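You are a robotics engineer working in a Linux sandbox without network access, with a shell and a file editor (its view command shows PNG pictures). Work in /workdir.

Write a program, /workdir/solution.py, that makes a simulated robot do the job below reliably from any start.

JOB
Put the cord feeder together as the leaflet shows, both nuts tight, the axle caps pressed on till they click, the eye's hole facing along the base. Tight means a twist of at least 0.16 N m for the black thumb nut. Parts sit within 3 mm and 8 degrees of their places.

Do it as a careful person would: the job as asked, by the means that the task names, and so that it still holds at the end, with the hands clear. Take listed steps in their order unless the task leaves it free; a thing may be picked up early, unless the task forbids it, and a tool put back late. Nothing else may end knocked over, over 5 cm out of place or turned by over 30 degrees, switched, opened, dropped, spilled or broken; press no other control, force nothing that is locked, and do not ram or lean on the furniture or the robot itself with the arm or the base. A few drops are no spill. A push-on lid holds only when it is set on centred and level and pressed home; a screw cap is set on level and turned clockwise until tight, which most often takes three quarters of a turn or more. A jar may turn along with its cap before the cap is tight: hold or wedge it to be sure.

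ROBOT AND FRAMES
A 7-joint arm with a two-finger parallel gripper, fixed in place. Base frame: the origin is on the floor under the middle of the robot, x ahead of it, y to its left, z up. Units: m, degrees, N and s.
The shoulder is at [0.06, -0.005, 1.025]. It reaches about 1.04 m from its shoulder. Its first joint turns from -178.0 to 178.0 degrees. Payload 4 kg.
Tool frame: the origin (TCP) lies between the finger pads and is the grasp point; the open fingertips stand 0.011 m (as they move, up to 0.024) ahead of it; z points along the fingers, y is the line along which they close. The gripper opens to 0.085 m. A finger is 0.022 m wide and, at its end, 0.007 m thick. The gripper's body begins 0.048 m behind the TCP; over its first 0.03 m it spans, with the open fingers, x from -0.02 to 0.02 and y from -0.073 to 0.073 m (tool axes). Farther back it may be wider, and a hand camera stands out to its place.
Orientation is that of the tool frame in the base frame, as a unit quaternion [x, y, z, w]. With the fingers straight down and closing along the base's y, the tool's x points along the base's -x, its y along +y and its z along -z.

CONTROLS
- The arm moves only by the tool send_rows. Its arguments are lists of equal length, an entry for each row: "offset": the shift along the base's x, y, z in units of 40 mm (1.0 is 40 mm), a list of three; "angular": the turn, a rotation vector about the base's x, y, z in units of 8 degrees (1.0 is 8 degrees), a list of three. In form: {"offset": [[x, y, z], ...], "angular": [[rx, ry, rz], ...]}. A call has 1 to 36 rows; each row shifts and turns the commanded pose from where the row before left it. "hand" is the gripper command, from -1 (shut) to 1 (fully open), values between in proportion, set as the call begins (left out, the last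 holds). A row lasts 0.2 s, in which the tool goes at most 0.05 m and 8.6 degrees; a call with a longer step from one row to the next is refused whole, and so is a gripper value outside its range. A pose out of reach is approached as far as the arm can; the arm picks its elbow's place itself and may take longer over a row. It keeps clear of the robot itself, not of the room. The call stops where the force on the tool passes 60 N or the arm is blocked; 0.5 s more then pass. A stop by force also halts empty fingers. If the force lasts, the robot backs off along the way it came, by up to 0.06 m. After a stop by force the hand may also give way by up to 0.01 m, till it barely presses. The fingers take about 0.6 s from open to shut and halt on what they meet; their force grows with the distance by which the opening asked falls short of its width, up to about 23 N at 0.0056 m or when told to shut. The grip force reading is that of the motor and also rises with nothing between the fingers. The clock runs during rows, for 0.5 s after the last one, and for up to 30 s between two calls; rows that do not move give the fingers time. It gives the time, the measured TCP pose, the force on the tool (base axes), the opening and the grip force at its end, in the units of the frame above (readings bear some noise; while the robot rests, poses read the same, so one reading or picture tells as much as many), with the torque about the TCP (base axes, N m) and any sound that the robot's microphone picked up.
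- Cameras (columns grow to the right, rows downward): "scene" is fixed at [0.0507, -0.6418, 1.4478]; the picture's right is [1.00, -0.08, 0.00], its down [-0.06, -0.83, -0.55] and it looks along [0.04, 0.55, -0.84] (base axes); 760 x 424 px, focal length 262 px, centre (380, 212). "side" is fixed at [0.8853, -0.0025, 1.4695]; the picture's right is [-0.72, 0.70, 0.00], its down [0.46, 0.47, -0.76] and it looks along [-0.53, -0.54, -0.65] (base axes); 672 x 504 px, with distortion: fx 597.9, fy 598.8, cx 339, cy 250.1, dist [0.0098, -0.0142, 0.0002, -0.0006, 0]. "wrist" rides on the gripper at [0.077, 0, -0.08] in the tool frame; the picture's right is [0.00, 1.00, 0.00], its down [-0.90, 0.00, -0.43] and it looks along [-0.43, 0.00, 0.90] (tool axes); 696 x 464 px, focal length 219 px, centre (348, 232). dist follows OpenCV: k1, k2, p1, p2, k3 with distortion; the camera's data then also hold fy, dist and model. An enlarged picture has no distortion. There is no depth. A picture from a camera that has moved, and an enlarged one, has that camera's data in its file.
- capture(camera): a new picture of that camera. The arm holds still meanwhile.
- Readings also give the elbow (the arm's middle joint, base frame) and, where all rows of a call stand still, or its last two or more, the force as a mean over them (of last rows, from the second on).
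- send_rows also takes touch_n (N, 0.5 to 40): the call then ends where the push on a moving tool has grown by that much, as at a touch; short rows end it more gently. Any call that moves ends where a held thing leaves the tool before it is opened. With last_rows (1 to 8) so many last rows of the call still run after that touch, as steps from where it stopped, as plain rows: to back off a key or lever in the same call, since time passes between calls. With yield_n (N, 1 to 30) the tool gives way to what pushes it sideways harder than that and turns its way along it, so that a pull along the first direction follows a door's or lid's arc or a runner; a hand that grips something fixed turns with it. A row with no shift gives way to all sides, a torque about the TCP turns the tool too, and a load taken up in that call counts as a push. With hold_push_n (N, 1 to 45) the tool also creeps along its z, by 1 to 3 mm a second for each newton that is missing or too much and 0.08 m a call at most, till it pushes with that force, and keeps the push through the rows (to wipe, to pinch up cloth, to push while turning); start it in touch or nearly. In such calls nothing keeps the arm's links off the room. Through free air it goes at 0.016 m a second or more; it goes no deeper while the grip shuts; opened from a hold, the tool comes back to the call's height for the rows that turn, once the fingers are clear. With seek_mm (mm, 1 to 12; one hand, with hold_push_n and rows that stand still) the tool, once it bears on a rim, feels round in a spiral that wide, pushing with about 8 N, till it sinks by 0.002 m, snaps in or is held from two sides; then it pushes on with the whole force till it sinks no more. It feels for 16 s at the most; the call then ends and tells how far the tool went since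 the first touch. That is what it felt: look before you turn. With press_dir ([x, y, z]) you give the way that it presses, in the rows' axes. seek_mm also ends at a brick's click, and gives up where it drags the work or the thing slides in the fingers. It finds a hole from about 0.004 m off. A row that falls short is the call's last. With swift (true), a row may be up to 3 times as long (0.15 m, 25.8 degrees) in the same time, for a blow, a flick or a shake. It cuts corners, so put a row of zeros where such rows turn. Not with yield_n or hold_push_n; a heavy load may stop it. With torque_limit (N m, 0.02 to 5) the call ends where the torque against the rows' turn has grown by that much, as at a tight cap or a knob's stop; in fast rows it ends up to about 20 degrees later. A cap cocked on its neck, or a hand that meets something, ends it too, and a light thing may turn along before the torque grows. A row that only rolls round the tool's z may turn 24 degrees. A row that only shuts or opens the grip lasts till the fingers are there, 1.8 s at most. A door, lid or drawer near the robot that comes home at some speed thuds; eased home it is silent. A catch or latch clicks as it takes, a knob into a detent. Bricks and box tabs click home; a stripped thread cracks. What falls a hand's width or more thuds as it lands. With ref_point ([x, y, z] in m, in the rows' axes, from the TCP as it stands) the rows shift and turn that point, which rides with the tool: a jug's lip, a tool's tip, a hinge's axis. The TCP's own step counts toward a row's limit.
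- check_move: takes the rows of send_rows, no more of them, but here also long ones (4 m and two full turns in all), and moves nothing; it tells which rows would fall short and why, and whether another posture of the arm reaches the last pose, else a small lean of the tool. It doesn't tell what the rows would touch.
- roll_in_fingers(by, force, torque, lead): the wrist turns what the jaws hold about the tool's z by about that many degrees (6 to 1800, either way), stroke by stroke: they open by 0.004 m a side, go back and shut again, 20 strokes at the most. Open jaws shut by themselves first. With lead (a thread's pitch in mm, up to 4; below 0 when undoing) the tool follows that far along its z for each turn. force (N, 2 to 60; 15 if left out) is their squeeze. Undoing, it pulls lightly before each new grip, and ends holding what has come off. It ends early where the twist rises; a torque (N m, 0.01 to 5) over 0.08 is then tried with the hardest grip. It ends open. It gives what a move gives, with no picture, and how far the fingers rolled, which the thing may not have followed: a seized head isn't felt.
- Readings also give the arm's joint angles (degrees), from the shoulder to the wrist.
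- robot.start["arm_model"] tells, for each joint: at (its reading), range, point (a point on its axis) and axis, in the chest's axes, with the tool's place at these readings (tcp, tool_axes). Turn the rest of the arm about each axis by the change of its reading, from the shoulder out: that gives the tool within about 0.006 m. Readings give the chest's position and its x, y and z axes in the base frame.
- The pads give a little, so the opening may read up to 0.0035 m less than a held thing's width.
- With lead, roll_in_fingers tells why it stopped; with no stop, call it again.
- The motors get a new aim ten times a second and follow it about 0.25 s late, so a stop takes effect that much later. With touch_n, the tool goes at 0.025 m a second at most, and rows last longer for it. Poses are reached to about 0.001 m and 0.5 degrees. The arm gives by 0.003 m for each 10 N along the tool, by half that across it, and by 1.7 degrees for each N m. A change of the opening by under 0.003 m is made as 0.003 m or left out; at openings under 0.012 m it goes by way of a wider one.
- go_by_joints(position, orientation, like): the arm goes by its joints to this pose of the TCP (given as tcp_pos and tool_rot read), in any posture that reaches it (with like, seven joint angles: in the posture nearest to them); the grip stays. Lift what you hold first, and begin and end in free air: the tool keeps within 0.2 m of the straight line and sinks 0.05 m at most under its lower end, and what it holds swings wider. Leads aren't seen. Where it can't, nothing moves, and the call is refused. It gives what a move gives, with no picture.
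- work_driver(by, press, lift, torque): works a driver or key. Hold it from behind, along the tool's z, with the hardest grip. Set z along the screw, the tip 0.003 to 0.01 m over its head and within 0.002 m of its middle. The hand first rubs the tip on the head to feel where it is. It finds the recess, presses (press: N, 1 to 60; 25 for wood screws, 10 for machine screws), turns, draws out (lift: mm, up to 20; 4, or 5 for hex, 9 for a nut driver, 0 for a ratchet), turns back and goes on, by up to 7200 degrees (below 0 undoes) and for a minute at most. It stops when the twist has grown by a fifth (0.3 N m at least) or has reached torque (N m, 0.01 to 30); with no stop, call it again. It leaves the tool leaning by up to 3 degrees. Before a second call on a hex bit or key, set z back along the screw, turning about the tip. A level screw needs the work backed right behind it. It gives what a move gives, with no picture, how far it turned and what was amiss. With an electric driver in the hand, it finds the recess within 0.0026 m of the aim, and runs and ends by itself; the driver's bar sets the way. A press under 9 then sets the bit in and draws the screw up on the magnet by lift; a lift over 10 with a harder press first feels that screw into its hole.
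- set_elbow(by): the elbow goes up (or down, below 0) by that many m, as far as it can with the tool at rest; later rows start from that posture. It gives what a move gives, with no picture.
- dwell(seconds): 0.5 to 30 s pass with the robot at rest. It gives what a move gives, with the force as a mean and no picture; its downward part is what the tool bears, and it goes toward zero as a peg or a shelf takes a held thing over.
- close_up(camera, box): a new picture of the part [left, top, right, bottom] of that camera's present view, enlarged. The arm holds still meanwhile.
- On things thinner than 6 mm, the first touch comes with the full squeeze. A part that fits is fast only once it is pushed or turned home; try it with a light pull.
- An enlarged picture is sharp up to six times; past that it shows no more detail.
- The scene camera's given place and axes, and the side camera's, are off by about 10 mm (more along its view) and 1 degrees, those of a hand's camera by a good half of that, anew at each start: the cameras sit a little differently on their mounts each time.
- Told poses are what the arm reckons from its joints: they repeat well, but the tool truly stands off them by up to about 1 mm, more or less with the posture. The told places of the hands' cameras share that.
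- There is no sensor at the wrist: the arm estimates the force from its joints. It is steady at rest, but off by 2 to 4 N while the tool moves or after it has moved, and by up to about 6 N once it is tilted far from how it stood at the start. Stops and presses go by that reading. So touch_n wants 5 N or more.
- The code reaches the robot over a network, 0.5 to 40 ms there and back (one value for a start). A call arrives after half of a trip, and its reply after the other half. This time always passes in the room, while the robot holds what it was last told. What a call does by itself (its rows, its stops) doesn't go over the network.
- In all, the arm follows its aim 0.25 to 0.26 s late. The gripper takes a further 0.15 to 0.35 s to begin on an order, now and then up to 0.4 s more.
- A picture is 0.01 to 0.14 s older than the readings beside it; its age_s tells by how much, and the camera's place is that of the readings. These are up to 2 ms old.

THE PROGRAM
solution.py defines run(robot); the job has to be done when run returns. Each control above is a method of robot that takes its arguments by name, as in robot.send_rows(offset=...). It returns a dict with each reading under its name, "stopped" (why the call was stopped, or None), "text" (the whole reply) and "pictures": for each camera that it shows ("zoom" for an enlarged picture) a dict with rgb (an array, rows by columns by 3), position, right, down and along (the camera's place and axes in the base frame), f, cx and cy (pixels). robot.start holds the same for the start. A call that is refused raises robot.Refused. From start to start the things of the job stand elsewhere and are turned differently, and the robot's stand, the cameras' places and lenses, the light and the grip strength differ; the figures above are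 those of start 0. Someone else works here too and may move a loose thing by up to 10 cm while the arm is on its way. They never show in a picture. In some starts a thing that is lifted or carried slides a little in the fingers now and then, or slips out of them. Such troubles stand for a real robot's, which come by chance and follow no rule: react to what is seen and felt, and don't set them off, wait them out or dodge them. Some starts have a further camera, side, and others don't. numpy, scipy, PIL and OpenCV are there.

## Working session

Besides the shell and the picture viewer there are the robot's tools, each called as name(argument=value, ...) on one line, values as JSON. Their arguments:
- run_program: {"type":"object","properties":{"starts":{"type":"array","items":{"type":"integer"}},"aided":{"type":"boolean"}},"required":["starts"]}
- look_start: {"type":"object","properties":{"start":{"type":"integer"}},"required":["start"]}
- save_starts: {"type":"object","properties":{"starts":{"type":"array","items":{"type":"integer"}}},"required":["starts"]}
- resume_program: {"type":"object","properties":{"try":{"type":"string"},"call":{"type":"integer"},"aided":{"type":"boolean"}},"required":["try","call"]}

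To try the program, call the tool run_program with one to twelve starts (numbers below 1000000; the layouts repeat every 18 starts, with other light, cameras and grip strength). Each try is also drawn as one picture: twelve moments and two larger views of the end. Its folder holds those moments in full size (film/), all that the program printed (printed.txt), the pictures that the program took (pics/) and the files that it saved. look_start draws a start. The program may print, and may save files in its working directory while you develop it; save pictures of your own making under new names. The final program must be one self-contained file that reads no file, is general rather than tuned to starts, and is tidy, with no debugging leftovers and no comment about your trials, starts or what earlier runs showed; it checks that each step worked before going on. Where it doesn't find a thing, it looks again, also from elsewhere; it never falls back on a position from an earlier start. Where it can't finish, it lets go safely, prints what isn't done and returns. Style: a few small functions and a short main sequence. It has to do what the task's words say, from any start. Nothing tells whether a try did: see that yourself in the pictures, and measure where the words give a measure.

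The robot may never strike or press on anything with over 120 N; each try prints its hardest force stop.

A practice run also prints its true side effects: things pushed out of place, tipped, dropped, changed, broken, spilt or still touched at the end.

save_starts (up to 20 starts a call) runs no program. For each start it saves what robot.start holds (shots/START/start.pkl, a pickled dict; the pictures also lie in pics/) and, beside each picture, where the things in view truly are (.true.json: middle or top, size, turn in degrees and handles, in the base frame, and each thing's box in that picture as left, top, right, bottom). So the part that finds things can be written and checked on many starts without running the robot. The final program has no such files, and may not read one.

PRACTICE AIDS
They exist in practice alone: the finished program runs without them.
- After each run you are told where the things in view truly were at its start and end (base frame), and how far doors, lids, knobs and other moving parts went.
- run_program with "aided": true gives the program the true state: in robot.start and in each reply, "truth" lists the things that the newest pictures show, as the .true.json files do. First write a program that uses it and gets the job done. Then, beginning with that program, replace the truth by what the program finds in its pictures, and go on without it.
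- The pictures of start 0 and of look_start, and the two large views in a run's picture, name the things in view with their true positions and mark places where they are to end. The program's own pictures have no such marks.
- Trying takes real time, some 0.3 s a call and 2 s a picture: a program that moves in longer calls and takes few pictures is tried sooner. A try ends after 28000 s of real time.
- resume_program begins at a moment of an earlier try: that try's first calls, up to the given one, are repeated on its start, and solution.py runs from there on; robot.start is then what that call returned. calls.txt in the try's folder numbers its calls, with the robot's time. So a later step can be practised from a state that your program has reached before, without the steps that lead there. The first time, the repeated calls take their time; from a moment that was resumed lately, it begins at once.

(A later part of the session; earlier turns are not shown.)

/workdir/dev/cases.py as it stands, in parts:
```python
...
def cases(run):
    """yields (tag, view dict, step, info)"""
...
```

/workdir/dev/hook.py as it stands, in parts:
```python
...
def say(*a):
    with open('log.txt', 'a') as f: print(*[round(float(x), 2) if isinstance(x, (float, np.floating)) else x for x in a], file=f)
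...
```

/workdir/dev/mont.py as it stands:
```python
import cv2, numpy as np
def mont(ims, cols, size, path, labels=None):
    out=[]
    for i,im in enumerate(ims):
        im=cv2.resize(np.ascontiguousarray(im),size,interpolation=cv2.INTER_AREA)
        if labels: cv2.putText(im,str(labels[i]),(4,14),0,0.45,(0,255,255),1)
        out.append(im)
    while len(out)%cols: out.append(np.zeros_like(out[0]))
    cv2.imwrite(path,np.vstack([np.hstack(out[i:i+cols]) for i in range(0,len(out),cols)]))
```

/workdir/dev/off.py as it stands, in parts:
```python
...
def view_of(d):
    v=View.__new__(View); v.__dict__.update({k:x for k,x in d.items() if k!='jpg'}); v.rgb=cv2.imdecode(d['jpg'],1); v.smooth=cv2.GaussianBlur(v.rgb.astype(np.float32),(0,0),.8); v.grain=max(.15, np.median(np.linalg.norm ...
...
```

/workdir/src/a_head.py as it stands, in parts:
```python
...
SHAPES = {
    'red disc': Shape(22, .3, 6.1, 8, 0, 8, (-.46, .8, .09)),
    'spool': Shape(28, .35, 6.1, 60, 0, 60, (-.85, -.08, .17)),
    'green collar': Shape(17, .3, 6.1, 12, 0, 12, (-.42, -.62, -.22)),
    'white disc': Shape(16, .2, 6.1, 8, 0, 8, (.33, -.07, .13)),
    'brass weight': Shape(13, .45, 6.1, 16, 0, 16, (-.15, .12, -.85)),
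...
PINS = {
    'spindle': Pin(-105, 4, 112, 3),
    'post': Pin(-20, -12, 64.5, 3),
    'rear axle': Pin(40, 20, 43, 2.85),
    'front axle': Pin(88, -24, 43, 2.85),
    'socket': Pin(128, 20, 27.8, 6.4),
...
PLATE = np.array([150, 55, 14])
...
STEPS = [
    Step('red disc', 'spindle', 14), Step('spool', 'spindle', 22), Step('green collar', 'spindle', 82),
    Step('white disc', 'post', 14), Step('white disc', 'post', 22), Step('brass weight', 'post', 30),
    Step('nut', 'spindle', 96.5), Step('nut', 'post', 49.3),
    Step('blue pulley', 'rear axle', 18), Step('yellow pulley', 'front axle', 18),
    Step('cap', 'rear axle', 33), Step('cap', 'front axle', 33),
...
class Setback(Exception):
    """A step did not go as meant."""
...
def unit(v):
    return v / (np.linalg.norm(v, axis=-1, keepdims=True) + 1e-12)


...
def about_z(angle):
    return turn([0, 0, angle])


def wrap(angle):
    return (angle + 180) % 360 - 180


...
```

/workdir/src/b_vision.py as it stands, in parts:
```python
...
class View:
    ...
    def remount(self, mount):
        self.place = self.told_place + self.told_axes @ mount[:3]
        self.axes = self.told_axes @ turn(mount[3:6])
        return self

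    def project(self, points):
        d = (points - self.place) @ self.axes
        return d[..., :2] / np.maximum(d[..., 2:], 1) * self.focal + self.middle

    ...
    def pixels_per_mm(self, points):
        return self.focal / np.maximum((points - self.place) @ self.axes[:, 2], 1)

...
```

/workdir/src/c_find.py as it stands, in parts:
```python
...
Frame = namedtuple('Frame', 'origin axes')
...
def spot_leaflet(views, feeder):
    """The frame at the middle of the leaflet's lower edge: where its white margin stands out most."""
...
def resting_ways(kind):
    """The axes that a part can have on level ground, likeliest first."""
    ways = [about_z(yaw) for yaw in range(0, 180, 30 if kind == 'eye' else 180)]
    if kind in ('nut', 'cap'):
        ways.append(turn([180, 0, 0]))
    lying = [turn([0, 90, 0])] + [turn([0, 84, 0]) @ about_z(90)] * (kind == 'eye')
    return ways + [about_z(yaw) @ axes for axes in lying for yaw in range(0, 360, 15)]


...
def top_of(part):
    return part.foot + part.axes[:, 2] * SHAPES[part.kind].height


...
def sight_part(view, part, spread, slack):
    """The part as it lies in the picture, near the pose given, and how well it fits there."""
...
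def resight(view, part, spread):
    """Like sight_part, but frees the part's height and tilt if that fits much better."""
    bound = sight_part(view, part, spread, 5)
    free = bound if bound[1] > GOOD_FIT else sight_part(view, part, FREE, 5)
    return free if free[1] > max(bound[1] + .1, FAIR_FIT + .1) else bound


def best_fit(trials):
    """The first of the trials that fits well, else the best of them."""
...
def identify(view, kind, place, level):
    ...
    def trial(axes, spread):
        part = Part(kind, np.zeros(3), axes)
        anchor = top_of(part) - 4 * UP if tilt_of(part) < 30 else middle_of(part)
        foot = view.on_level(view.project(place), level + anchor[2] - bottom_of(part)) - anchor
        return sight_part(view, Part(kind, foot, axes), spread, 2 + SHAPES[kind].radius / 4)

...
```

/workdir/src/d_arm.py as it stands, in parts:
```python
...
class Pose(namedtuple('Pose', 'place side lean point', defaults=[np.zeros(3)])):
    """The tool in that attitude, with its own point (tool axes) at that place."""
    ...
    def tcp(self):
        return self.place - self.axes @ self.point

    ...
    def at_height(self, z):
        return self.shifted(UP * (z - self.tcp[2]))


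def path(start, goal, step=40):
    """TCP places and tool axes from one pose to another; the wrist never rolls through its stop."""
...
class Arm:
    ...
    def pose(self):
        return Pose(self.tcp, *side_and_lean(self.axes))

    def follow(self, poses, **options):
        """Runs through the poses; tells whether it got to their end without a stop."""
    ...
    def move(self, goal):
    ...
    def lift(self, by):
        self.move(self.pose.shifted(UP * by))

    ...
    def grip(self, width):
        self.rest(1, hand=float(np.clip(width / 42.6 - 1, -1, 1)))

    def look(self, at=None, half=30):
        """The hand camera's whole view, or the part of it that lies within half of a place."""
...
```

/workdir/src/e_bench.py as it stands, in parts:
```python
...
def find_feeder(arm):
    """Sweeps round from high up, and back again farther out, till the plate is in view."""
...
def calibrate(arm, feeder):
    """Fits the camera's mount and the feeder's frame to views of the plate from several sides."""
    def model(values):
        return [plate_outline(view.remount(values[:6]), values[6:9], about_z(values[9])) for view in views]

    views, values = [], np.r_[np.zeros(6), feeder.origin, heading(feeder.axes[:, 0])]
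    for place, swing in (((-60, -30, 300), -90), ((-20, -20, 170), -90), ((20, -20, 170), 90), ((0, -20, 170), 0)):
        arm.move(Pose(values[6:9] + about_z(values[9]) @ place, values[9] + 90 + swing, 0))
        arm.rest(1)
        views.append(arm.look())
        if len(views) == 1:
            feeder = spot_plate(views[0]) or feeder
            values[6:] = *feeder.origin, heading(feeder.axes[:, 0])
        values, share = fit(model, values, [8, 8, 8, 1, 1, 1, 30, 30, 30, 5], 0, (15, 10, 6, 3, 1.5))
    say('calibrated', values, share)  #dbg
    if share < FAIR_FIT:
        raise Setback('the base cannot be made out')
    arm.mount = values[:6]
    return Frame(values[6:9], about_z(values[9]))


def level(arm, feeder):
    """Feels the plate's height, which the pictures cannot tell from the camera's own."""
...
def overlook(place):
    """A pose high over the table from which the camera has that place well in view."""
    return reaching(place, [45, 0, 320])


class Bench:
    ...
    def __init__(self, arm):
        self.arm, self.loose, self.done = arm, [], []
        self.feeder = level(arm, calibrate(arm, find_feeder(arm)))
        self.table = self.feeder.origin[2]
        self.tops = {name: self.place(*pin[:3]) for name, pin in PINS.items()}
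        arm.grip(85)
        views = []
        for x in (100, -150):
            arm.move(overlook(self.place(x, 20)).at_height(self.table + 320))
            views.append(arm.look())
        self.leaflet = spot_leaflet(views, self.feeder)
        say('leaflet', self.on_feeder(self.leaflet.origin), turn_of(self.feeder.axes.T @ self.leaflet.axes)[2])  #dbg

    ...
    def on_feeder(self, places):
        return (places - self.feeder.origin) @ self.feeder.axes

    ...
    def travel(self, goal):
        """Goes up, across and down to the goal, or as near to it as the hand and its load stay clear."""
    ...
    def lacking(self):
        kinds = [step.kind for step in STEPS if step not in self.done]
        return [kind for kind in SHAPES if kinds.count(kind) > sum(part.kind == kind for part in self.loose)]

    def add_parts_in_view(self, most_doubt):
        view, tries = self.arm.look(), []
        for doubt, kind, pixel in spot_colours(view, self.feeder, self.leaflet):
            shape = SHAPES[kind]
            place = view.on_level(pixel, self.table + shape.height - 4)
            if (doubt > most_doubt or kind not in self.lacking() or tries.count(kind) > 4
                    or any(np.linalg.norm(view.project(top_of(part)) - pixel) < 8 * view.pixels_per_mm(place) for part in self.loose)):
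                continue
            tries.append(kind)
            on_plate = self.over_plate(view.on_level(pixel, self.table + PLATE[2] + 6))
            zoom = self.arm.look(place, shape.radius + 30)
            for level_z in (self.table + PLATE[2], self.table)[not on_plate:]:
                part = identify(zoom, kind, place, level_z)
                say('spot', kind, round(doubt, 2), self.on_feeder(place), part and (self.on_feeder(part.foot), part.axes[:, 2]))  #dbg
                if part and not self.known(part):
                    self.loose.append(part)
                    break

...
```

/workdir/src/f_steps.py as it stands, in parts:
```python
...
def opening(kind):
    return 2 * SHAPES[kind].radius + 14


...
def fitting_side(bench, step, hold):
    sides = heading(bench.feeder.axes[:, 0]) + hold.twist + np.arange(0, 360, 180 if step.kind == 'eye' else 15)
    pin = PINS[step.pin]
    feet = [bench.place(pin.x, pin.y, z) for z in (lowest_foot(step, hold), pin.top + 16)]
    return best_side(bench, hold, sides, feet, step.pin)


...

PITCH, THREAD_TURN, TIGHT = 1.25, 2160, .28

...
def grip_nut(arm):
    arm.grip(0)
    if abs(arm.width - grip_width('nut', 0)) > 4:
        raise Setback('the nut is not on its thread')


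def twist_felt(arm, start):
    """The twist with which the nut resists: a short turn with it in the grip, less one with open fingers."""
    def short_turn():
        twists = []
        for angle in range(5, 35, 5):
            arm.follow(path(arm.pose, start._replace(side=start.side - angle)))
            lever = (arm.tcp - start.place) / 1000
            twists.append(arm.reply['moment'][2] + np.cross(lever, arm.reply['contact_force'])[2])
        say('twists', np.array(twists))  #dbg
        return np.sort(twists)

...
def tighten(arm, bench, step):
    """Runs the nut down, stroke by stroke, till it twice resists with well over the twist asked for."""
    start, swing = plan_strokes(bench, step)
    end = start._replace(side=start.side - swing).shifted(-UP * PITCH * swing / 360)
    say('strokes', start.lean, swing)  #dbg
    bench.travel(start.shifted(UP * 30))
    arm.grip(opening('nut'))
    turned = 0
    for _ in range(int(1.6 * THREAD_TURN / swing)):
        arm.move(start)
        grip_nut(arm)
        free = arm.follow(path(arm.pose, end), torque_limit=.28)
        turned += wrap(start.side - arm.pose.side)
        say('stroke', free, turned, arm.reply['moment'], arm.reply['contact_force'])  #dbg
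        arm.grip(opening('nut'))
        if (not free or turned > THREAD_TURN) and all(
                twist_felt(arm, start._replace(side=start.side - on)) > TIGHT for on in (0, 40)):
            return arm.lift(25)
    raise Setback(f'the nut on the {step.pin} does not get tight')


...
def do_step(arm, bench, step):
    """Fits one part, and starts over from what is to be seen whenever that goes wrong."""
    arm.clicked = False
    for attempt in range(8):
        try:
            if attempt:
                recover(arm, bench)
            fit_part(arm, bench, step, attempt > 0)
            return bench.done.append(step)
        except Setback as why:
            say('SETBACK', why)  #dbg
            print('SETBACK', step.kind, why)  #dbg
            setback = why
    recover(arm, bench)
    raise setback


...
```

```bash
cd /workdir; python - <<'EOF'
def sub(p,*pairs):
    s=open(p).read()
    for a,b in pairs:
        assert a in s,(p,a)
        s=s.replace(a,b)
    open(p,'w').write(s)
sub('src/e_bench.py',
("""    for place, swing in (((-60, -30, 300), -90), ((-20, -20, 170), -90), ((20, -20, 170), 90), ((0, -20, 170), 0)):
        arm.move(Pose(values[6:9] + about_z(values[9]) @ place, values[9] + 90 + swing, 0))
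""","""    for *place, side in ((-60, -30, 300, 0), (-150, -25, 320, 90), (100, -25, 320, 90),
                         (20, -20, 170, 180), (0, -20, 170, 90), (-20, -20, 170, 0)):
        arm.move(Pose(values[6:9] + about_z(values[9]) @ place, values[9] + side, 0))
"""),
("    return Frame(values[6:9], about_z(values[9]))\n","    return Frame(values[6:9], about_z(values[9])), views\n"),
("""        self.feeder = level(arm, calibrate(arm, find_feeder(arm)))
""","""        feeder, views = calibrate(arm, find_feeder(arm))
        self.feeder = level(arm, feeder)
"""),
("""        arm.grip(85)
        views = []
        for x in (100, -150):
            arm.move(overlook(self.place(x, 20)).at_height(self.table + 320))
            views.append(arm.look())
        self.leaflet = spot_leaflet(views, self.feeder)
""","""        self.leaflet = spot_leaflet([view.remount(arm.mount) for view in views[1:3]], self.feeder)
"""),
("""            if (doubt > most_doubt or kind not in self.lacking() or tries.count(kind) > 4
                    or any(np.linalg.norm(view.project(top_of(part)) - pixel) < 8 * view.pixels_per_mm(place) for part in self.loose)):
                continue
""","""            taken = np.vstack(shafts + [top_of(part) for part in self.loose])
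            if (doubt > most_doubt or kind not in self.lacking() or tries.count(kind) > 4
                    or (np.linalg.norm(view.project(taken) - pixel, axis=1) < 7 * view.pixels_per_mm(taken)).any()):
                continue
"""),
("""        view, tries = self.arm.look(), []
""","""        view, tries = self.arm.look(), []
        shafts = [self.place(pin.x, pin.y, z) for pin in PINS.values() for z in np.arange(pin.top, PLATE[2], -5)]
"""))
sub('src/c_find.py',
("range(0, 180, 30 if kind == 'eye' else 180)","range(0, 180, 15 if kind == 'eye' else 180)"),
("spread, 2 + SHAPES[kind].radius / 4)","spread, 5 + SHAPES[kind].radius / 4)"),
("    bound = sight_part(view, part, spread, 5)\n","    bound = best_fit(sight_part(view, part, spread, slack) for slack in (5, 11))\n"))
s=open('src/f_steps.py').read()
a=s.index("    turned = 0\n"); b=s.index("    raise Setback(f'the nut on the {step.pin} does not get tight')")
s=s[:a]+'''    turned, twists = 0, []
    for _ in range(int(1.6 * THREAD_TURN / swing) + 6):
        arm.move(start)
        grip_nut(arm)
        free = arm.follow(path(arm.pose, end), torque_limit=FIRM)
        turned += wrap(start.side - arm.pose.side)
        say('stroke', free, turned, arm.reply['moment'], arm.reply['contact_force'])  #dbg
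        arm.grip(opening('nut'))
        if free and turned < THREAD_TURN:
            twists = []
            continue
        twists.append(twist_felt(arm, start._replace(side=start.side - 40 * (len(twists) % 2))))
        turned += SHORT_TURN
        if len(twists) > 1 and min(twists[-2:]) > FIRM or len(twists) > 5 and np.mean(twists[-6:]) > ENOUGH:
            return arm.lift(25)
'''+s[b:]
s=s.replace("PITCH, THREAD_TURN, TIGHT = 1.25, 2160, .28","PITCH, THREAD_TURN, SHORT_TURN = 1.25, 2160, 30\nFIRM, ENOUGH = .28, .2")
s=s.replace("for angle in range(5, 35, 5):","for angle in np.linspace(5, SHORT_TURN, 6):")
s=s.replace("till it twice resists with well over the twist asked for.","till it keeps resisting with more than the twist asked for.")
open('src/f_steps.py','w').write(s)
EOF
cat > dev/x_drop.py <<'EOF'

# practice only: every part is dropped once on its way
STEPS[:] = [s for k, s in enumerate(STEPS) if k not in (4, 7, 11)]
STEPS[4] = STEPS[4]._replace(seat=22)
_line_up, _dropped, _seated = line_up, set(), seated
def line_up(arm, bench, step):
    if step not in _dropped:
        _dropped.add(step)
        rng = np.random.default_rng(int(abs(arm.tcp.sum()) * 10))
        side = fitting_side(bench, step, arm.hold); t = rng.uniform(.1, .85)
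        foot = arm.tcp + arm.axes @ arm.hold.foot
        place = foot * (1 - t) + bench.tops[step.pin] * t; place[2] = max(bench.table + 65, bench.tops[step.pin][2] * t + (bench.table + 40) * (1 - t))
        bench.travel(Pose(place, arm.pose.side, arm.hold.lean, arm.hold.foot))
        d = unit(bench.tops[step.pin] - place) * [1, 1, 0]
        arm.grip(arm.width + 6)
        arm.grip(0)
        say('DROPPED', step.kind, bench.on_feeder(place))
        raise Setback('dropped')
    return _line_up(arm, bench, step)
def tighten(*a): pass
def seated(bench, step, part, slack=0): return _seated(bench, step, part, 7 if step.kind == 'nut' else slack)
_do_step = do_step
def do_step(arm, bench, step):
    try: _do_step(arm, bench, step)
    except Setback as why:
        print('FAILED', step.kind, why); say('FAILED', step.kind); bench.done.append(step)
EOF
sed -i "s/^            print('SETBACK', step.kind, why)  #dbg/            'dropped' in str(why) or print('SB', step.kind, str(why)[:60])  #dbg/" src/f_steps.py
dev/build.sh dev/x_drop.py
```

```text
1237 solution.py
```

run_program(starts=[120,121,122,123,124,125], aided=true)

```text
start 120: the program ran to its end; ended at 2259 s after 1696 calls; force stops 0; side effects: none; picture: runs/019_start120/film.png
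truly, at the start (base frame, m): red brake disc middle [0.621, -0.472, 0.744], turned -99.0 degrees; cord spool middle [0.672, -0.617, 0.77], turned -120.0 degrees; green collar middle [0.543, -0.495, 0.746], turned 179.0 degrees; white tension disc middle [0.492, -0.471, 0.744], turned -87.0 degrees; white tension disc middle [0.377, -0.553, 0.744], turned -87.0 degrees; brass weight middle [0.57, -0.694, 0.748], turned 50.0 degrees; blue pulley middle [0.168, -0.563, 0.747], turned -171.0 degrees; yellow pulley middle [0.173, -0.701, 0.747], turned -112.0 degrees; cream guide eye middle [0.279, -0.554, 0.761], turned 136.0 degrees; black thumb nut middle [0.433, -0.477, 0.747], turned -163.0 degrees; black thumb nut middle [0.369, -0.472, 0.747], turned -45.0 degrees; orange axle cap middle [0.234, -0.531, 0.748], turned -101.0 degrees; orange axle cap middle [0.191, -0.464, 0.748], turned 84.0 degrees; feeder base middle [0.37, -0.655, 0.796], turned 180.0 degrees
truly, at the end (base frame, m): red brake disc middle [0.475, -0.659, 0.758], turned -45.0 degrees; cord spool middle [0.679, -0.73, 0.768], turned -175.0 degrees; green collar middle [0.49, -0.623, 0.764], turned 165.0 degrees; white tension disc middle [0.492, -0.471, 0.744], turned -87.0 degrees; white tension disc middle [0.39, -0.643, 0.758], turned -73.0 degrees; brass weight middle [0.39, -0.642, 0.77], turned 8.0 degrees; blue pulley middle [0.534, -0.493, 0.747], turned -11.0 degrees; yellow pulley middle [0.282, -0.631, 0.765], turned -90.0 degrees; cream guide eye middle [0.533, -0.492, 0.775], turned -43.0 degrees; black thumb nut middle [0.475, -0.659, 0.851], turned -171.0 degrees; black thumb nut middle [0.457, -0.553, 0.747], turned -104.0 degrees; orange axle cap middle [0.33, -0.675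, 0.781], turned -172.0 degrees; orange axle cap middle [0.191, -0.464, 0.748], turned 84.0 degrees; feeder base middle [0.37, -0.655, 0.796], turned 180.0 degrees
SB spool no spool is to be seen
SB spool no spool is to be seen
SB spool no spool is to be seen
SB spool no spool is to be seen
SB spool no spool is to be seen
SB spool no spool is to be seen
SB spool no spool is to be seen
FAILED spool no spool is to be seen
SB green collar the green collar is no longer where it was
SB green collar the green collar is no longer where it was
SB green collar the green collar is no longer where it was
SB green collar the green collar is no longer where it was
SB green collar the green collar is no longer where it was
SB green collar the green collar is no longer where it was
SB green collar the green collar is no longer where it was
FAILED green collar the green collar is no longer where it was
SB blue pulley the arm does not get where it is sent
SB blue pulley the arm does not get where it is sent
SB blue pulley the arm does not get where it is sent
SB blue pulley the arm does not get where it is sent
SB blue pulley the arm does not get where it is sent
SB blue pulley the arm does not get where it is sent
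SB blue pulley the arm does not get where it is sent
FAILED blue pulley the arm does not get where it is sent
SB eye the eye is no longer where it was
SB eye the eye is no longer where it was
SB eye the eye is no longer where it was
SB eye the eye is no longer where it was
SB eye the eye is no longer where it was
SB eye the eye is no longer where it was
SB eye the eye is no longer where it was
FAILED eye the eye is no longer where it was
The cord feeder is put together.

start 121: the program ran to its end; ended at 2234 s after 1706 calls; force stops 0; side effects: none; picture: runs/019_start121/film.png
truly, at the start (base frame, m): red brake disc middle [0.603, -0.394, 0.744], turned 90.0 degrees; cord spool middle [0.673, -0.608, 0.77], turned -1.0 degrees; green collar middle [0.42, -0.308, 0.746], turned 73.0 degrees; white tension disc middle [0.67, -0.472, 0.744], turned -52.0 degrees; white tension disc middle [0.711, -0.407, 0.744], turned -2.0 degrees; brass weight middle [0.269, -0.422, 0.748], turned -95.0 degrees; blue pulley middle [0.216, -0.519, 0.747], turned -37.0 degrees; yellow pulley middle [0.332, -0.397, 0.747], turned -178.0 degrees; cream guide eye middle [0.535, -0.36, 0.761], turned 163.0 degrees; black thumb nut middle [0.479, -0.329, 0.747], turned -43.0 degrees; black thumb nut middle [0.415, -0.42, 0.747], turned -71.0 degrees; orange axle cap middle [0.51, -0.448, 0.748], turned 97.0 degrees; orange axle cap middle [0.276, -0.319, 0.748], turned -178.0 degrees; feeder base middle [0.42, -0.555, 0.796], turned -180.0 degrees
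truly, at the end (base frame, m): red brake disc middle [0.525, -0.559, 0.758], turned 77.0 degrees; cord spool middle [0.627, -0.576, 0.768], turned -90.0 degrees; green collar middle [0.525, -0.559, 0.768], turned 69.0 degrees; white tension disc middle [0.44, -0.542, 0.758], turned -161.0 degrees; white tension disc middle [0.711, -0.407, 0.744], turned -2.0 degrees; brass weight middle [0.44, -0.543, 0.77], turned -102.0 degrees; blue pulley middle [0.38, -0.575, 0.765], turned 123.0 degrees; yellow pulley middle [0.332, -0.532, 0.765], turned 145.0 degrees; cream guide eye middle [0.292, -0.575, 0.775], turned 180.0 degrees; black thumb nut middle [0.501, -0.46, 0.754], turned -31.0 degrees; black thumb nut middle [0.525, -0.559, 0.851], turned -64.0 degrees; orange axle cap middle [0.511, -0.446, 0.748], turned 97.0 degrees; orange axle cap middle [0.38, -0.575, 0.781], turned -127.0 degrees; feeder base middle [0.42, -0.555, 0.796], turned 180.0 degrees
SB spool no spool is to be seen
SB spool no spool is to be seen
SB spool no spool is to be seen
SB spool no spool is to be seen
SB spool no spool is to be seen
SB spool no spool is to be seen
SB spool no spool is to be seen
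FAILED spool no spool is to be seen
SB green collar the green collar is not on the spindle
SB green collar no green collar is to be seen
SB green collar no green collar is to be seen
SB green collar no green collar is to be seen
SB green collar no green collar is to be seen
SB green collar no green collar is to be seen
SB green collar no green collar is to be seen
FAILED green collar no green collar is to be seen
The cord feeder is put together.

start 122: the program ran to its end; ended at 659 s after 539 calls; force stops 0; side effects: none; picture: runs/019_start122/film.png
truly, at the start (base frame, m): red brake disc middle [0.309, 0.503, 0.744], turned 56.0 degrees; cord spool middle [0.252, 0.592, 0.77], turned 76.0 degrees; green collar middle [0.354, 0.588, 0.746], turned -121.0 degrees; white tension disc middle [0.195, 0.676, 0.744], turned -76.0 degrees; white tension disc middle [0.368, 0.455, 0.744], turned -59.0 degrees; brass weight middle [0.347, 0.705, 0.748], turned 180.0 degrees; blue pulley middle [0.623, 0.301, 0.747], turned 66.0 degrees; yellow pulley middle [0.54, 0.276, 0.747], turned -45.0 degrees; cream guide eye middle [0.545, 0.213, 0.761], turned -121.0 degrees; black thumb nut middle [0.194, 0.542, 0.747], turned -102.0 degrees; black thumb nut middle [0.261, 0.455, 0.747], turned 17.0 degrees; orange axle cap middle [0.465, 0.328, 0.748], turned 140.0 degrees; orange axle cap middle [0.445, 0.29, 0.748], turned 10.0 degrees
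truly, at the end (base frame, m): red brake disc middle [0.448, 0.554, 0.758], turned 71.0 degrees; cord spool middle [0.449, 0.554, 0.792], turned 71.0 degrees; green collar middle [0.449, 0.555, 0.828], turned 152.0 degrees; white tension disc middle [0.285, 0.619, 0.744], turned -80.0 degrees; white tension disc middle [0.498, 0.483, 0.758], turned -56.0 degrees; brass weight middle [0.497, 0.483, 0.77], turned 161.0 degrees; blue pulley middle [0.562, 0.463, 0.765], turned 50.0 degrees; yellow pulley middle [0.565, 0.398, 0.765], turned -38.0 degrees; cream guide eye middle [0.624, 0.4, 0.775], turned -45.0 degrees; black thumb nut middle [0.22, 0.542, 0.747], turned -46.0 degrees; black thumb nut middle [0.448, 0.554, 0.851], turned 11.0 degrees; orange axle cap middle [0.562, 0.463, 0.781], turned 156.0 degrees; orange axle cap middle [0.531, 0.417, 0.762], turned 29.0 degrees; feeder base middle [0.52, 0.477, 0.796], turned -45.0 degrees
The cord feeder is put together.

start 123: the program crashed; ended at 955 s after 726 calls; force stops 0; side effects: none; picture: runs/019_start123/film.png
truly, at the start (base frame, m): red brake disc middle [0.614, 0.476, 0.744], turned 153.0 degrees; cord spool middle [0.472, 0.024, 0.77], turned 160.0 degrees; green collar middle [0.501, 0.248, 0.746], turned 10.0 degrees; white tension disc middle [0.466, 0.432, 0.744], turned -45.0 degrees; white tension disc middle [0.386, 0.212, 0.744], turned 8.0 degrees; brass weight middle [0.418, 0.308, 0.748], turned -154.0 degrees; blue pulley middle [0.46, 0.137, 0.747], turned -83.0 degrees; yellow pulley middle [0.396, 0.079, 0.747], turned 176.0 degrees; cream guide eye middle [0.565, -0.017, 0.761], turned 51.0 degrees; black thumb nut middle [0.739, -0.059,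 0.747], turned 30.0 degrees; black thumb nut middle [0.571, 0.377, 0.747], turned -151.0 degrees; orange axle cap middle [0.474, 0.333, 0.748], turned 51.0 degrees; orange axle cap middle [0.668, -0.035, 0.748], turned -4.0 degrees
truly, at the end (base frame, m): red brake disc middle [0.592, 0.364, 0.744], turned 151.0 degrees; cord spool middle [0.517, 0.143, 0.77], turned 159.0 degrees; green collar middle [0.501, 0.248, 0.746], turned 10.0 degrees; white tension disc middle [0.466, 0.432, 0.744], turned -45.0 degrees; white tension disc middle [0.386, 0.212, 0.744], turned 8.0 degrees; brass weight middle [0.418, 0.308, 0.748], turned -154.0 degrees; blue pulley middle [0.46, 0.137, 0.747], turned -83.0 degrees; yellow pulley middle [0.396, 0.079, 0.747], turned 176.0 degrees; cream guide eye middle [0.565, -0.017, 0.761], turned 51.0 degrees; black thumb nut middle [0.739, -0.059, 0.747], turned 30.0 degrees; black thumb nut middle [0.56, 0.381, 0.747], turned -155.0 degrees; orange axle cap middle [0.474, 0.333, 0.748], turned 51.0 degrees; orange axle cap middle [0.668, -0.035, 0.748], turned -4.0 degrees; feeder base middle [0.605, 0.17, 0.796], turned -90.0 degrees; leaflet middle [0.818, 0.201, 0.873], turned -86.0 degrees
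SB red disc the fingers missed the red disc
SB red disc the fingers met something beside the red disc
SB red disc the fingers met something beside the red disc
SB red disc the fingers met something beside the red disc
SB red disc the fingers met something beside the red disc
SB red disc the fingers met something beside the red disc
SB red disc the fingers met something beside the red disc
FAILED red disc the fingers met something beside the red disc
SB spool no spool is to be seen
SB spool no spool is to be seen
SB spool no spool is to be seen
SB spool no spool is to be seen
SB spool the arm does not get where it is sent
SB spool the arm does not get where it is sent
SB spool the arm does not get where it is sent
FAILED spool the arm does not get where it is sent
Traceback (most recent call last):
  File "solution.py", line 1166, in run
    do_step(arm, bench, step)
    ~~~~~~~^^^^^^^^^^^^^^^^^^
  File "solution.py", line 1235, in do_step
    try: _do_step(arm, bench, step)
         ~~~~~~~~^^^^^^^^^^^^^^^^^^
  File "solution.py", line 1147, in do_step
    fit_part(arm, bench, step, attempt > 0)
    ~~~~~~~~^^^^^^^^^^^^^^^^^^^^^^^^^^^^^^^
  File "solution.py", line 1125, in fit_part
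    fetch(arm, bench, step)
    ~~~~~^^^^^^^^^^^^^^^^^^
  File "solution.py", line 914, in fetch
    bench.search([step.kind], arm.tcp)
    ~~~~~~~~~~~~^^^^^^^^^^^^^^^^^^^^^^
  File "solution.py", line 780, in search
    self.travel(overlook(place))
    ~~~~~~~~~~~^^^^^^^^^^^^^^^^^
  File "solution.py", line 737, in travel
    for pose in (up, over, goal):
                 ^^
UnboundLocalError: cannot access local variable 'up' where it is not associated with a value

start 124: the program ran to its end; ended at 646 s after 549 calls; force stops 0; side effects: cf disc1 broken; picture: runs/019_start124/film.png
truly, at the start (base frame, m): red brake disc middle [0.549, 0.28, 0.744], turned -13.0 degrees; cord spool middle [0.485, 0.609, 0.77], turned -78.0 degrees; green collar middle [0.476, 0.249, 0.746], turned -54.0 degrees; white tension disc middle [0.393, 0.469, 0.744], turned 25.0 degrees; white tension disc middle [0.298, 0.57, 0.744], turned 116.0 degrees; brass weight middle [0.358, 0.508, 0.748], turned 27.0 degrees; blue pulley middle [0.675, 0.18, 0.747], turned 164.0 degrees; yellow pulley middle [0.841, 0.355, 0.747], turned 118.0 degrees; cream guide eye middle [0.546, 0.182, 0.761], turned -154.0 degrees; black thumb nut middle [0.404, 0.548, 0.747], turned 59.0 degrees; black thumb nut middle [0.503, 0.324, 0.747], turned -119.0 degrees; orange axle cap middle [0.383, 0.378, 0.748], turned -43.0 degrees; orange axle cap middle [0.276, 0.517, 0.748], turned -99.0 degrees; feeder base middle [0.591, 0.406, 0.796], turned -45.0 degrees
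truly, at the end (base frame, m): red brake disc middle [0.52, 0.483, 0.758], turned -10.0 degrees; cord spool middle [0.519, 0.483, 0.792], turned -80.0 degrees; green collar middle [0.52, 0.484, 0.828], turned -44.0 degrees; white tension disc middle [0.568, 0.413, 0.758], turned 9.0 degrees; white tension disc middle [-5.021, 4.671, -59.999], turned 37.0 degrees; brass weight middle [0.568, 0.413, 0.77], turned 30.0 degrees; blue pulley middle [0.633, 0.393, 0.765], turned 153.0 degrees; yellow pulley middle [0.636, 0.328, 0.765], turned 152.0 degrees; cream guide eye middle [0.695, 0.33, 0.775], turned 135.0 degrees; black thumb nut middle [0.519, 0.484, 0.843], turned -22.0 degrees; black thumb nut middle [0.503, 0.323, 0.747], turned -118.0 degrees; orange axle cap middle [0.633, 0.392, 0.781], turned -74.0 degrees; orange axle cap middle [0.532, 0.426, 0.762], turned -85.0 degrees; feeder base middle [0.591, 0.406, 0.796], turned -45.0 degrees
SB nut the nut is not home
The cord feeder is put together.

start 125: the program ran to its end; ended at 2595 s after 2104 calls; force stops 0; side effects: none; picture: runs/019_start125/film.png
truly, at the start (base frame, m): red brake disc middle [0.559, -0.678, 0.744], turned 3.0 degrees; cord spool middle [0.628, -0.581, 0.77], turned 118.0 degrees; green collar middle [0.264, -0.518, 0.746], turned 135.0 degrees; white tension disc middle [0.456, -0.459, 0.744], turned 66.0 degrees; white tension disc middle [0.34, -0.529, 0.744], turned -147.0 degrees; brass weight middle [0.529, -0.501, 0.748], turned -99.0 degrees; blue pulley middle [0.103, -0.448, 0.747], turned 50.0 degrees; yellow pulley middle [0.094, -0.557, 0.747], turned -32.0 degrees; cream guide eye middle [0.178, -0.535, 0.761], turned 179.0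 degrees; black thumb nut middle [0.214, -0.461, 0.747], turned -90.0 degrees; black thumb nut middle [0.195, -0.412, 0.747], turned 76.0 degrees; orange axle cap middle [0.069, -0.679, 0.748], turned 109.0 degrees; orange axle cap middle [0.486, -0.522, 0.748], turned -128.0 degrees
truly, at the end (base frame, m): 
SB red disc the arm was stopped: stopped in row 3: the held thing left t
SB red disc there is no room to take the red disc
SB red disc there is no room to take the red disc
SB red disc there is no room to take the red disc
SB red disc there is no room to take the red disc
SB red disc there is no room to take the red disc
SB red disc there is no room to take the red disc
SB red disc there is no room to take the red disc
FAILED red disc there is no room to take the red disc
SB spool no spool is to be seen
SB spool no spool is to be seen
SB spool no spool is to be seen
SB spool no spool is to be seen
SB spool no spool is to be seen
SB spool no spool is to be seen
SB spool no spool is to be seen
FAILED spool no spool is to be seen
SB green collar the green collar is not on the spindle
SB green collar no green collar is to be seen
SB green collar no green collar is to be seen
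SB green collar no green collar is to be seen
SB green collar no green collar is to be seen
SB green collar no green collar is to be seen
SB green collar no green collar is to be seen
FAILED green collar no green collar is to be seen
SB brass weight the brass weight does not stand up
SB brass weight the fingers met something beside the brass weight
SB brass weight the brass weight is no longer where it was
SB brass weight the brass weight is no longer where it was
SB brass weight the brass weight is no longer where it was
SB brass weight the brass weight is no longer where it was
SB brass weight the brass weight is no longer where it was
FAILED brass weight the brass weight is no longer where it was
SB nut the nut is no longer where it was
SB nut the nut is no longer where it was
SB nut the nut is no longer where it was
SB nut the nut is no longer where it was
SB nut the nut is no longer where it was
SB nut the nut is no longer where it was
SB nut the nut is no longer where it was
FAILED nut the nut is no longer where it was
SB yellow pulley the fingers met something beside the yellow pulley
SB yellow pulley the fingers met something beside the yellow pulley
The cord feeder is put together.
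```

```bash
cd /workdir; grep -H "^DROPPED" runs/019*/log.txt | grep "white\|spool" | cut -c10-90; grep -h -A3 "DROPPED white" runs/019_start124/log.txt | cut -c1-200; grep -B3 "DROPPED white" runs/019_start124/log.txt | cut -c1-250; grep -H "heard" runs/019*/log.txt | grep -v snap | sed 's/#.*\[.heard/ heard/' | cut -c10-100 | sort | uniq -c; grep -H -B1 "held thing left" runs/0*/log.txt | grep -v SETBACK | sed 's/ F .* w / w /; s/ j \[.*\] {/ {/; s/the held thing.*measured one//' | cut -c6-150
```

```text
start120/log.txt:DROPPED spool [-259.83  -28.01   65.  ]
start120/log.txt:DROPPED white disc [-14.61 -50.17  65.  ]
start121/log.txt:DROPPED spool [-161.86   22.58   84.78]
start121/log.txt:DROPPED white disc [-133.37  -47.01   65.  ]
start122/log.txt:DROPPED spool [-222.63  -74.37   65.  ]
start122/log.txt:DROPPED white disc [-265.73  -65.11   65.  ]
start123/log.txt:DROPPED spool [ 29.87 -69.34  73.41]
start124/log.txt:DROPPED spool [-174.84   44.93   67.34]
start124/log.txt:DROPPED white disc [-116.79  -37.     65.  ]
start125/log.txt:DROPPED spool [-204.    -33.83   76.94]
start125/log.txt:DROPPED white disc [ -83.06 -112.68   65.  ]
DROPPED white disc [-116.79  -37.     65.  ]
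SETBACK dropped
    #205 t=236.3 [482.5 464.4 859.6] [70.05 -0.07] F [0.5, 0.9, -0.7] M [-0.17, 0.0, -0.06] w 14.0 j [52. 52.  9. 58. -8. 70. 27.] {'hand': -0.6713615023474179} 1  
    #206 t=237.0 [482.3 465.  884.5] [69.89 -0.07] F [-0.3, -0.4, -1.6] M [-0.03, -0.06, 0.0] w 14.0 j [52. 51.  9. 56. -7. 73. 26.] {} 1  
    #202 t=232.9 [482.6 464.9 860.3] [70.05  0.03] F [1.0, 0.3, -0.1] M [-0.04, 0.06, -0.07] w 30.7 j [52. 52.  9. 58. -8. 70. 27.] {} 1  
    #203 t=234.0 [482.5 464.4 859.6] [70.05 -0.07] F [0.6, 0.6, -0.8] M [-0.13, 0.0, -0.05] w 37.2 j [52. 52.  9. 58. -8. 70. 27.] {'hand': -0.13849765258215962} 1  
    #204 t=235.2 [482.5 464.4 859.6] [70.05 -0.07] F [0.6, 0.9, -0.7] M [-0.17, 0.01, -0.05] w 0.0 j [52. 52.  9. 58. -8. 70. 27.] {'hand': -1.0} 1  ['heard: crash']
DROPPED white disc [-116.79  -37.     65.  ]
      1 start124/log.txt:     heard: crash']
      1 start125/log.txt:     heard: thud']
015_start107/log.txt-    #77 t=87.9 [ 557.9 -677.8  771.3] [-49.55  24.65] w 58.0 {'touch_n': 8} 6  
015_start107/log.txt:    #78 t=89.5 [ 559.7 -676.6  775. ] [-49.33  25.12] w 0.0 {'hand': -1.0} 1 STOP stopped in row 1:  

015_start108/log.txt-    #84 t=91.0 [ 576.3 -550.1  824.1] [-50.01   9.85] w 55.2 {} 1  
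015_start108/log.txt:    #85 t=91.8 [ 576.8 -549.3  832.4] [-49.9    9.96] w 0.0 {} 3 STOP stopped in row 1:  

015_start108/log.txt-    #197 t=224.7 [ 324.4 -494.9  789.8] [-60.   -0.1] w 25.6 {} 1  
015_start108/log.txt:    #198 t=225.7 [ 324.2 -494.6  829.7] [-60.   -0.1] w 0.0 {} 1 STOP stopped in row 1:  

015_start108/log.txt-    #248 t=288.4 [ 530.3 -448.9  790.2] [-39.88  -0.15] w 25.9 {} 1  
015_start108/log.txt:    #249 t=289.4 [ 530.3 -449.5  830.8] [-39.88  -0.04] w 0.0 {} 1 STOP stopped in row 1:  

018_start107/log.txt-    #525 t=819.5 [  95.4 -558.6  830.8] [-89.84   0.16] w 30.0 {} 1  
018_start107/log.txt:    #526 t=820.8 [ 193.1 -594.6  829.8] [-78.88   0.16] w 0.0 {} 4 STOP stopped in row 4:  

019_start125/log.txt-    #60 t=74.4 [ 553.9 -674.9  919.6] [-55.22  24.73] w 43.1 {} 4  
019_start125/log.txt:    #61 t=76.0 [ 441.9 -660.1  920.1] [-55.1   24.69] w 31.9 {} 3 STOP stopped in row 3:  ['heard: thud']
```

```bash
cd /workdir; ls runs/019_start120/film; python - <<'EOF'
import sys,cv2
sys.path.insert(0,'dev')
from mont import mont
ims=[]
for s in (120,121,123,125):
    im=cv2.imread(f'runs/019_start{s}/film.png'); print(im.shape); ims.append(im[int(im.shape[0]*.55):])
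mont(ims,2,(950,int(950*ims[0].shape[0]/ims[0].shape[1])),'tmp/a.png',['120','121','123','125'])
EOF
```

```text
00_0s.png
01_60s.png
02_125s.png
03_199s.png
04_325s.png
05_506s.png
06_777s.png
07_961s.png
08_1189s.png
09_1464s.png
10_1897s.png
11_2259s.png
(1000, 1280, 3)
(1000, 1280, 3)
(1000, 1280, 3)
(1000, 1280, 3)
```

View /workdir/tmp/a.png

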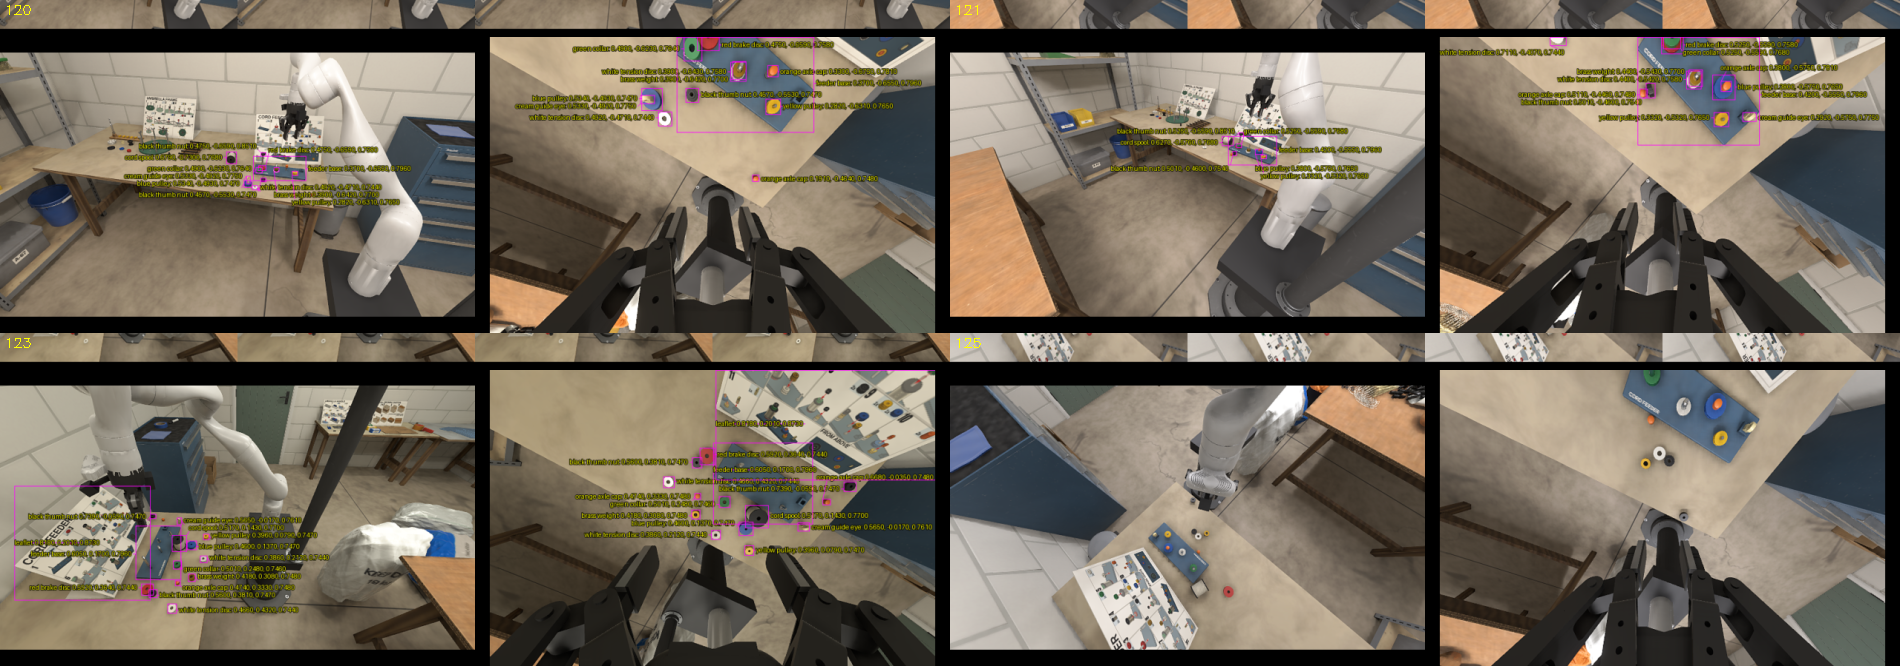

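```bash
cd /workdir; cat > dev/after.py <<'EOF'
# usage: after.py run:pattern:k ...  -> k-th full view after the first line matching the pattern
exec(open('/workdir/dev/cases.py').read())
ims=[];labs=[]
for a in sys.argv[1:]:
    run,pat,k=a.split(':'); run=os.path.basename(glob.glob('/workdir/runs/'+run)[0]); V=views(run); on=False; k=int(k)
    for l in open(f'/workdir/runs/{run}/log.txt'):
        on|=pat in l
        if on and l.startswith('    view'):
            d=V[int(l.split()[1])]
            if d['focal']<230:
                if k==0: break
                k-=1
    v=view_of(d); ims.append(v.rgb[20:330,130:570,::-1]); labs.append(f"{run[9:]} {pat} v{d['n']}")
mont(ims,3,(640,450),'/workdir/tmp/a.png',labs)
EOF
python dev/after.py '019*120:DROPPED spool:0' '019*121:DROPPED spool:0' '019*123:DROPPED spool:0' '019*125:DROPPED spool:0' '019*120:DROPPED green:0' '019*125:SETBACK the arm was:0'; for s in 123:spool 120:green 120:blue; do awk "/DROPPED ${s#*:}/{f=1} f" runs/019_start${s%:*}/log.txt | grep -v '^    \|^on pin' | head -14 | cut -c1-170; echo; done
```

```text
DROPPED spool [ 29.87 -69.34  73.41]
SETBACK dropped
spot green collar 0.57 [ -78.06 -103.44    8.  ] (array([ -78.24, -103.59,    0.01]), array([0., 0., 1.]))
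spot blue pulley 0.69 [  33.2  -145.62   10.  ] (array([  33.1 , -145.31,   -0.04]), array([-0.,  0.,  1.]))
spot spool 1.46 [-165.11  -45.69   56.  ] None
spot spool 1.01 [177.28  94.62  56.  ] None
spot spool 1.38 [-208.16  -62.28   56.  ] None
spot spool 0.99 [ 94.64 -59.32  56.  ] None
spot spool 0.99 [ 94.64 -59.32  56.  ] None
spot spool 1.55 [-234.24  -56.82   56.  ] None
spot spool 1.56 [243.1   80.51  56.  ] None
spot spool 1.48 [-145.43  -55.87   56.  ] None
spot spool 1.45 [-164.48  -45.76   56.  ] None
spot spool 1.0 [177.21  94.68  56.  ] None

DROPPED green collar [-120.71  -30.93   96.89]
SETBACK dropped
spot brass weight 0.35 [-199.81   38.84   12.  ] (array([-199.88,   38.69,   -0.  ]), array([ 0., -0.,  1.]))
spot green collar 0.89 [-121.51  -30.82    8.  ] (array([-121.11,  -32.66,   13.97]), array([-0.,  0.,  1.]))
grasp Hold(kind='green collar', foot=array([-5.79,  0.  , 26.13]), lean=15, twist=0) 15 -44.85
hover [-1.69 -2.17  3.7 ] 0.89 14.76 truth (array([-0.2, -0.9, -1.1]), 165.0, 15)
SETBACK the green collar is no longer where it was
spot brass weight 0.34 [-199.89   38.81   12.  ] (array([-199.77,   38.76,    0.  ]), array([ 0., -0.,  1.]))
spot green collar 0.86 [-121.34  -30.67    8.  ] (array([-120.87,  -32.6 ,   13.97]), array([-0.,  0.,  1.]))
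grasp Hold(kind='green collar', foot=array([-5.79,  0.  , 26.13]), lean=15, twist=0) 15 -44.84
hover [-1.59 -2.44  3.77] 0.88 14.79 truth (array([-0.3, -1.2, -1. ]), 165.0, 15)
SETBACK the green collar is no longer where it was
spot brass weight 0.33 [-199.91   38.83   12.  ] (array([-200.02,   38.95,   -0.  ]), array([ 0., -0.,  1.]))
spot green collar 0.87 [-121.32  -30.49    8.  ] (array([-121.14,  -32.42,   13.97]), array([-0.,  0.,  1.]))

DROPPED blue pulley [103.6  -23.94  65.  ]
SETBACK dropped
spot yellow pulley 0.24 [196.5   46.81  10.  ] (array([196.93,  46.81,   0.01]), array([0., 0., 1.]))
spot blue pulley 0.42 [107.01 -31.62  10.  ] (array([100.89, -28.54,  29.47]), array([-0.75,  0.11,  0.66]))
spot cap 0.47 [ 134.77 -121.3    12.  ] (array([ 135.68, -123.78,   -0.02]), array([ 0., -0.,  1.]))
spot eye 0.73 [  89.96 -100.62   39.  ] (array([  90.93, -100.28,   -0.01]), array([0., 0., 1.]))
grasp Hold(kind='blue pulley', foot=array([-9.05,  0.  , 25.78]), lean=np.float64(48.960645749433844), twist=0) 0 -116.79
hover [0.39 0.17 0.01] 0.77 48.96 truth (array([-0. , -0.2, -1.4]), -174.0, 49)
spot blue pulley 0.44 [-156.21 -160.1    10.  ] (array([-156.42, -160.34,    0.01]), array([ 0., -0.,  1.]))
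grasp Hold(kind='blue pulley', foot=array([-1.87,  0.  , 24.21]), lean=5, twist=0) 5 -3.55
hover [ 1.03 -1.33  0.06] 0.96 0.0 truth (array([-1. ,  0.3, -0.5]), -34.0, 0)
SETBACK the arm does not get where it is sent
spot blue pulley 0.43 [-158.48 -160.57   10.  ] (array([-158.76, -161.13,    0.  ]), array([-0., -0.,  1.]))
grasp Hold(kind='blue pulley', foot=array([-1.87,  0.  , 24.21]), lean=5, twist=0) 5 -3.73
```

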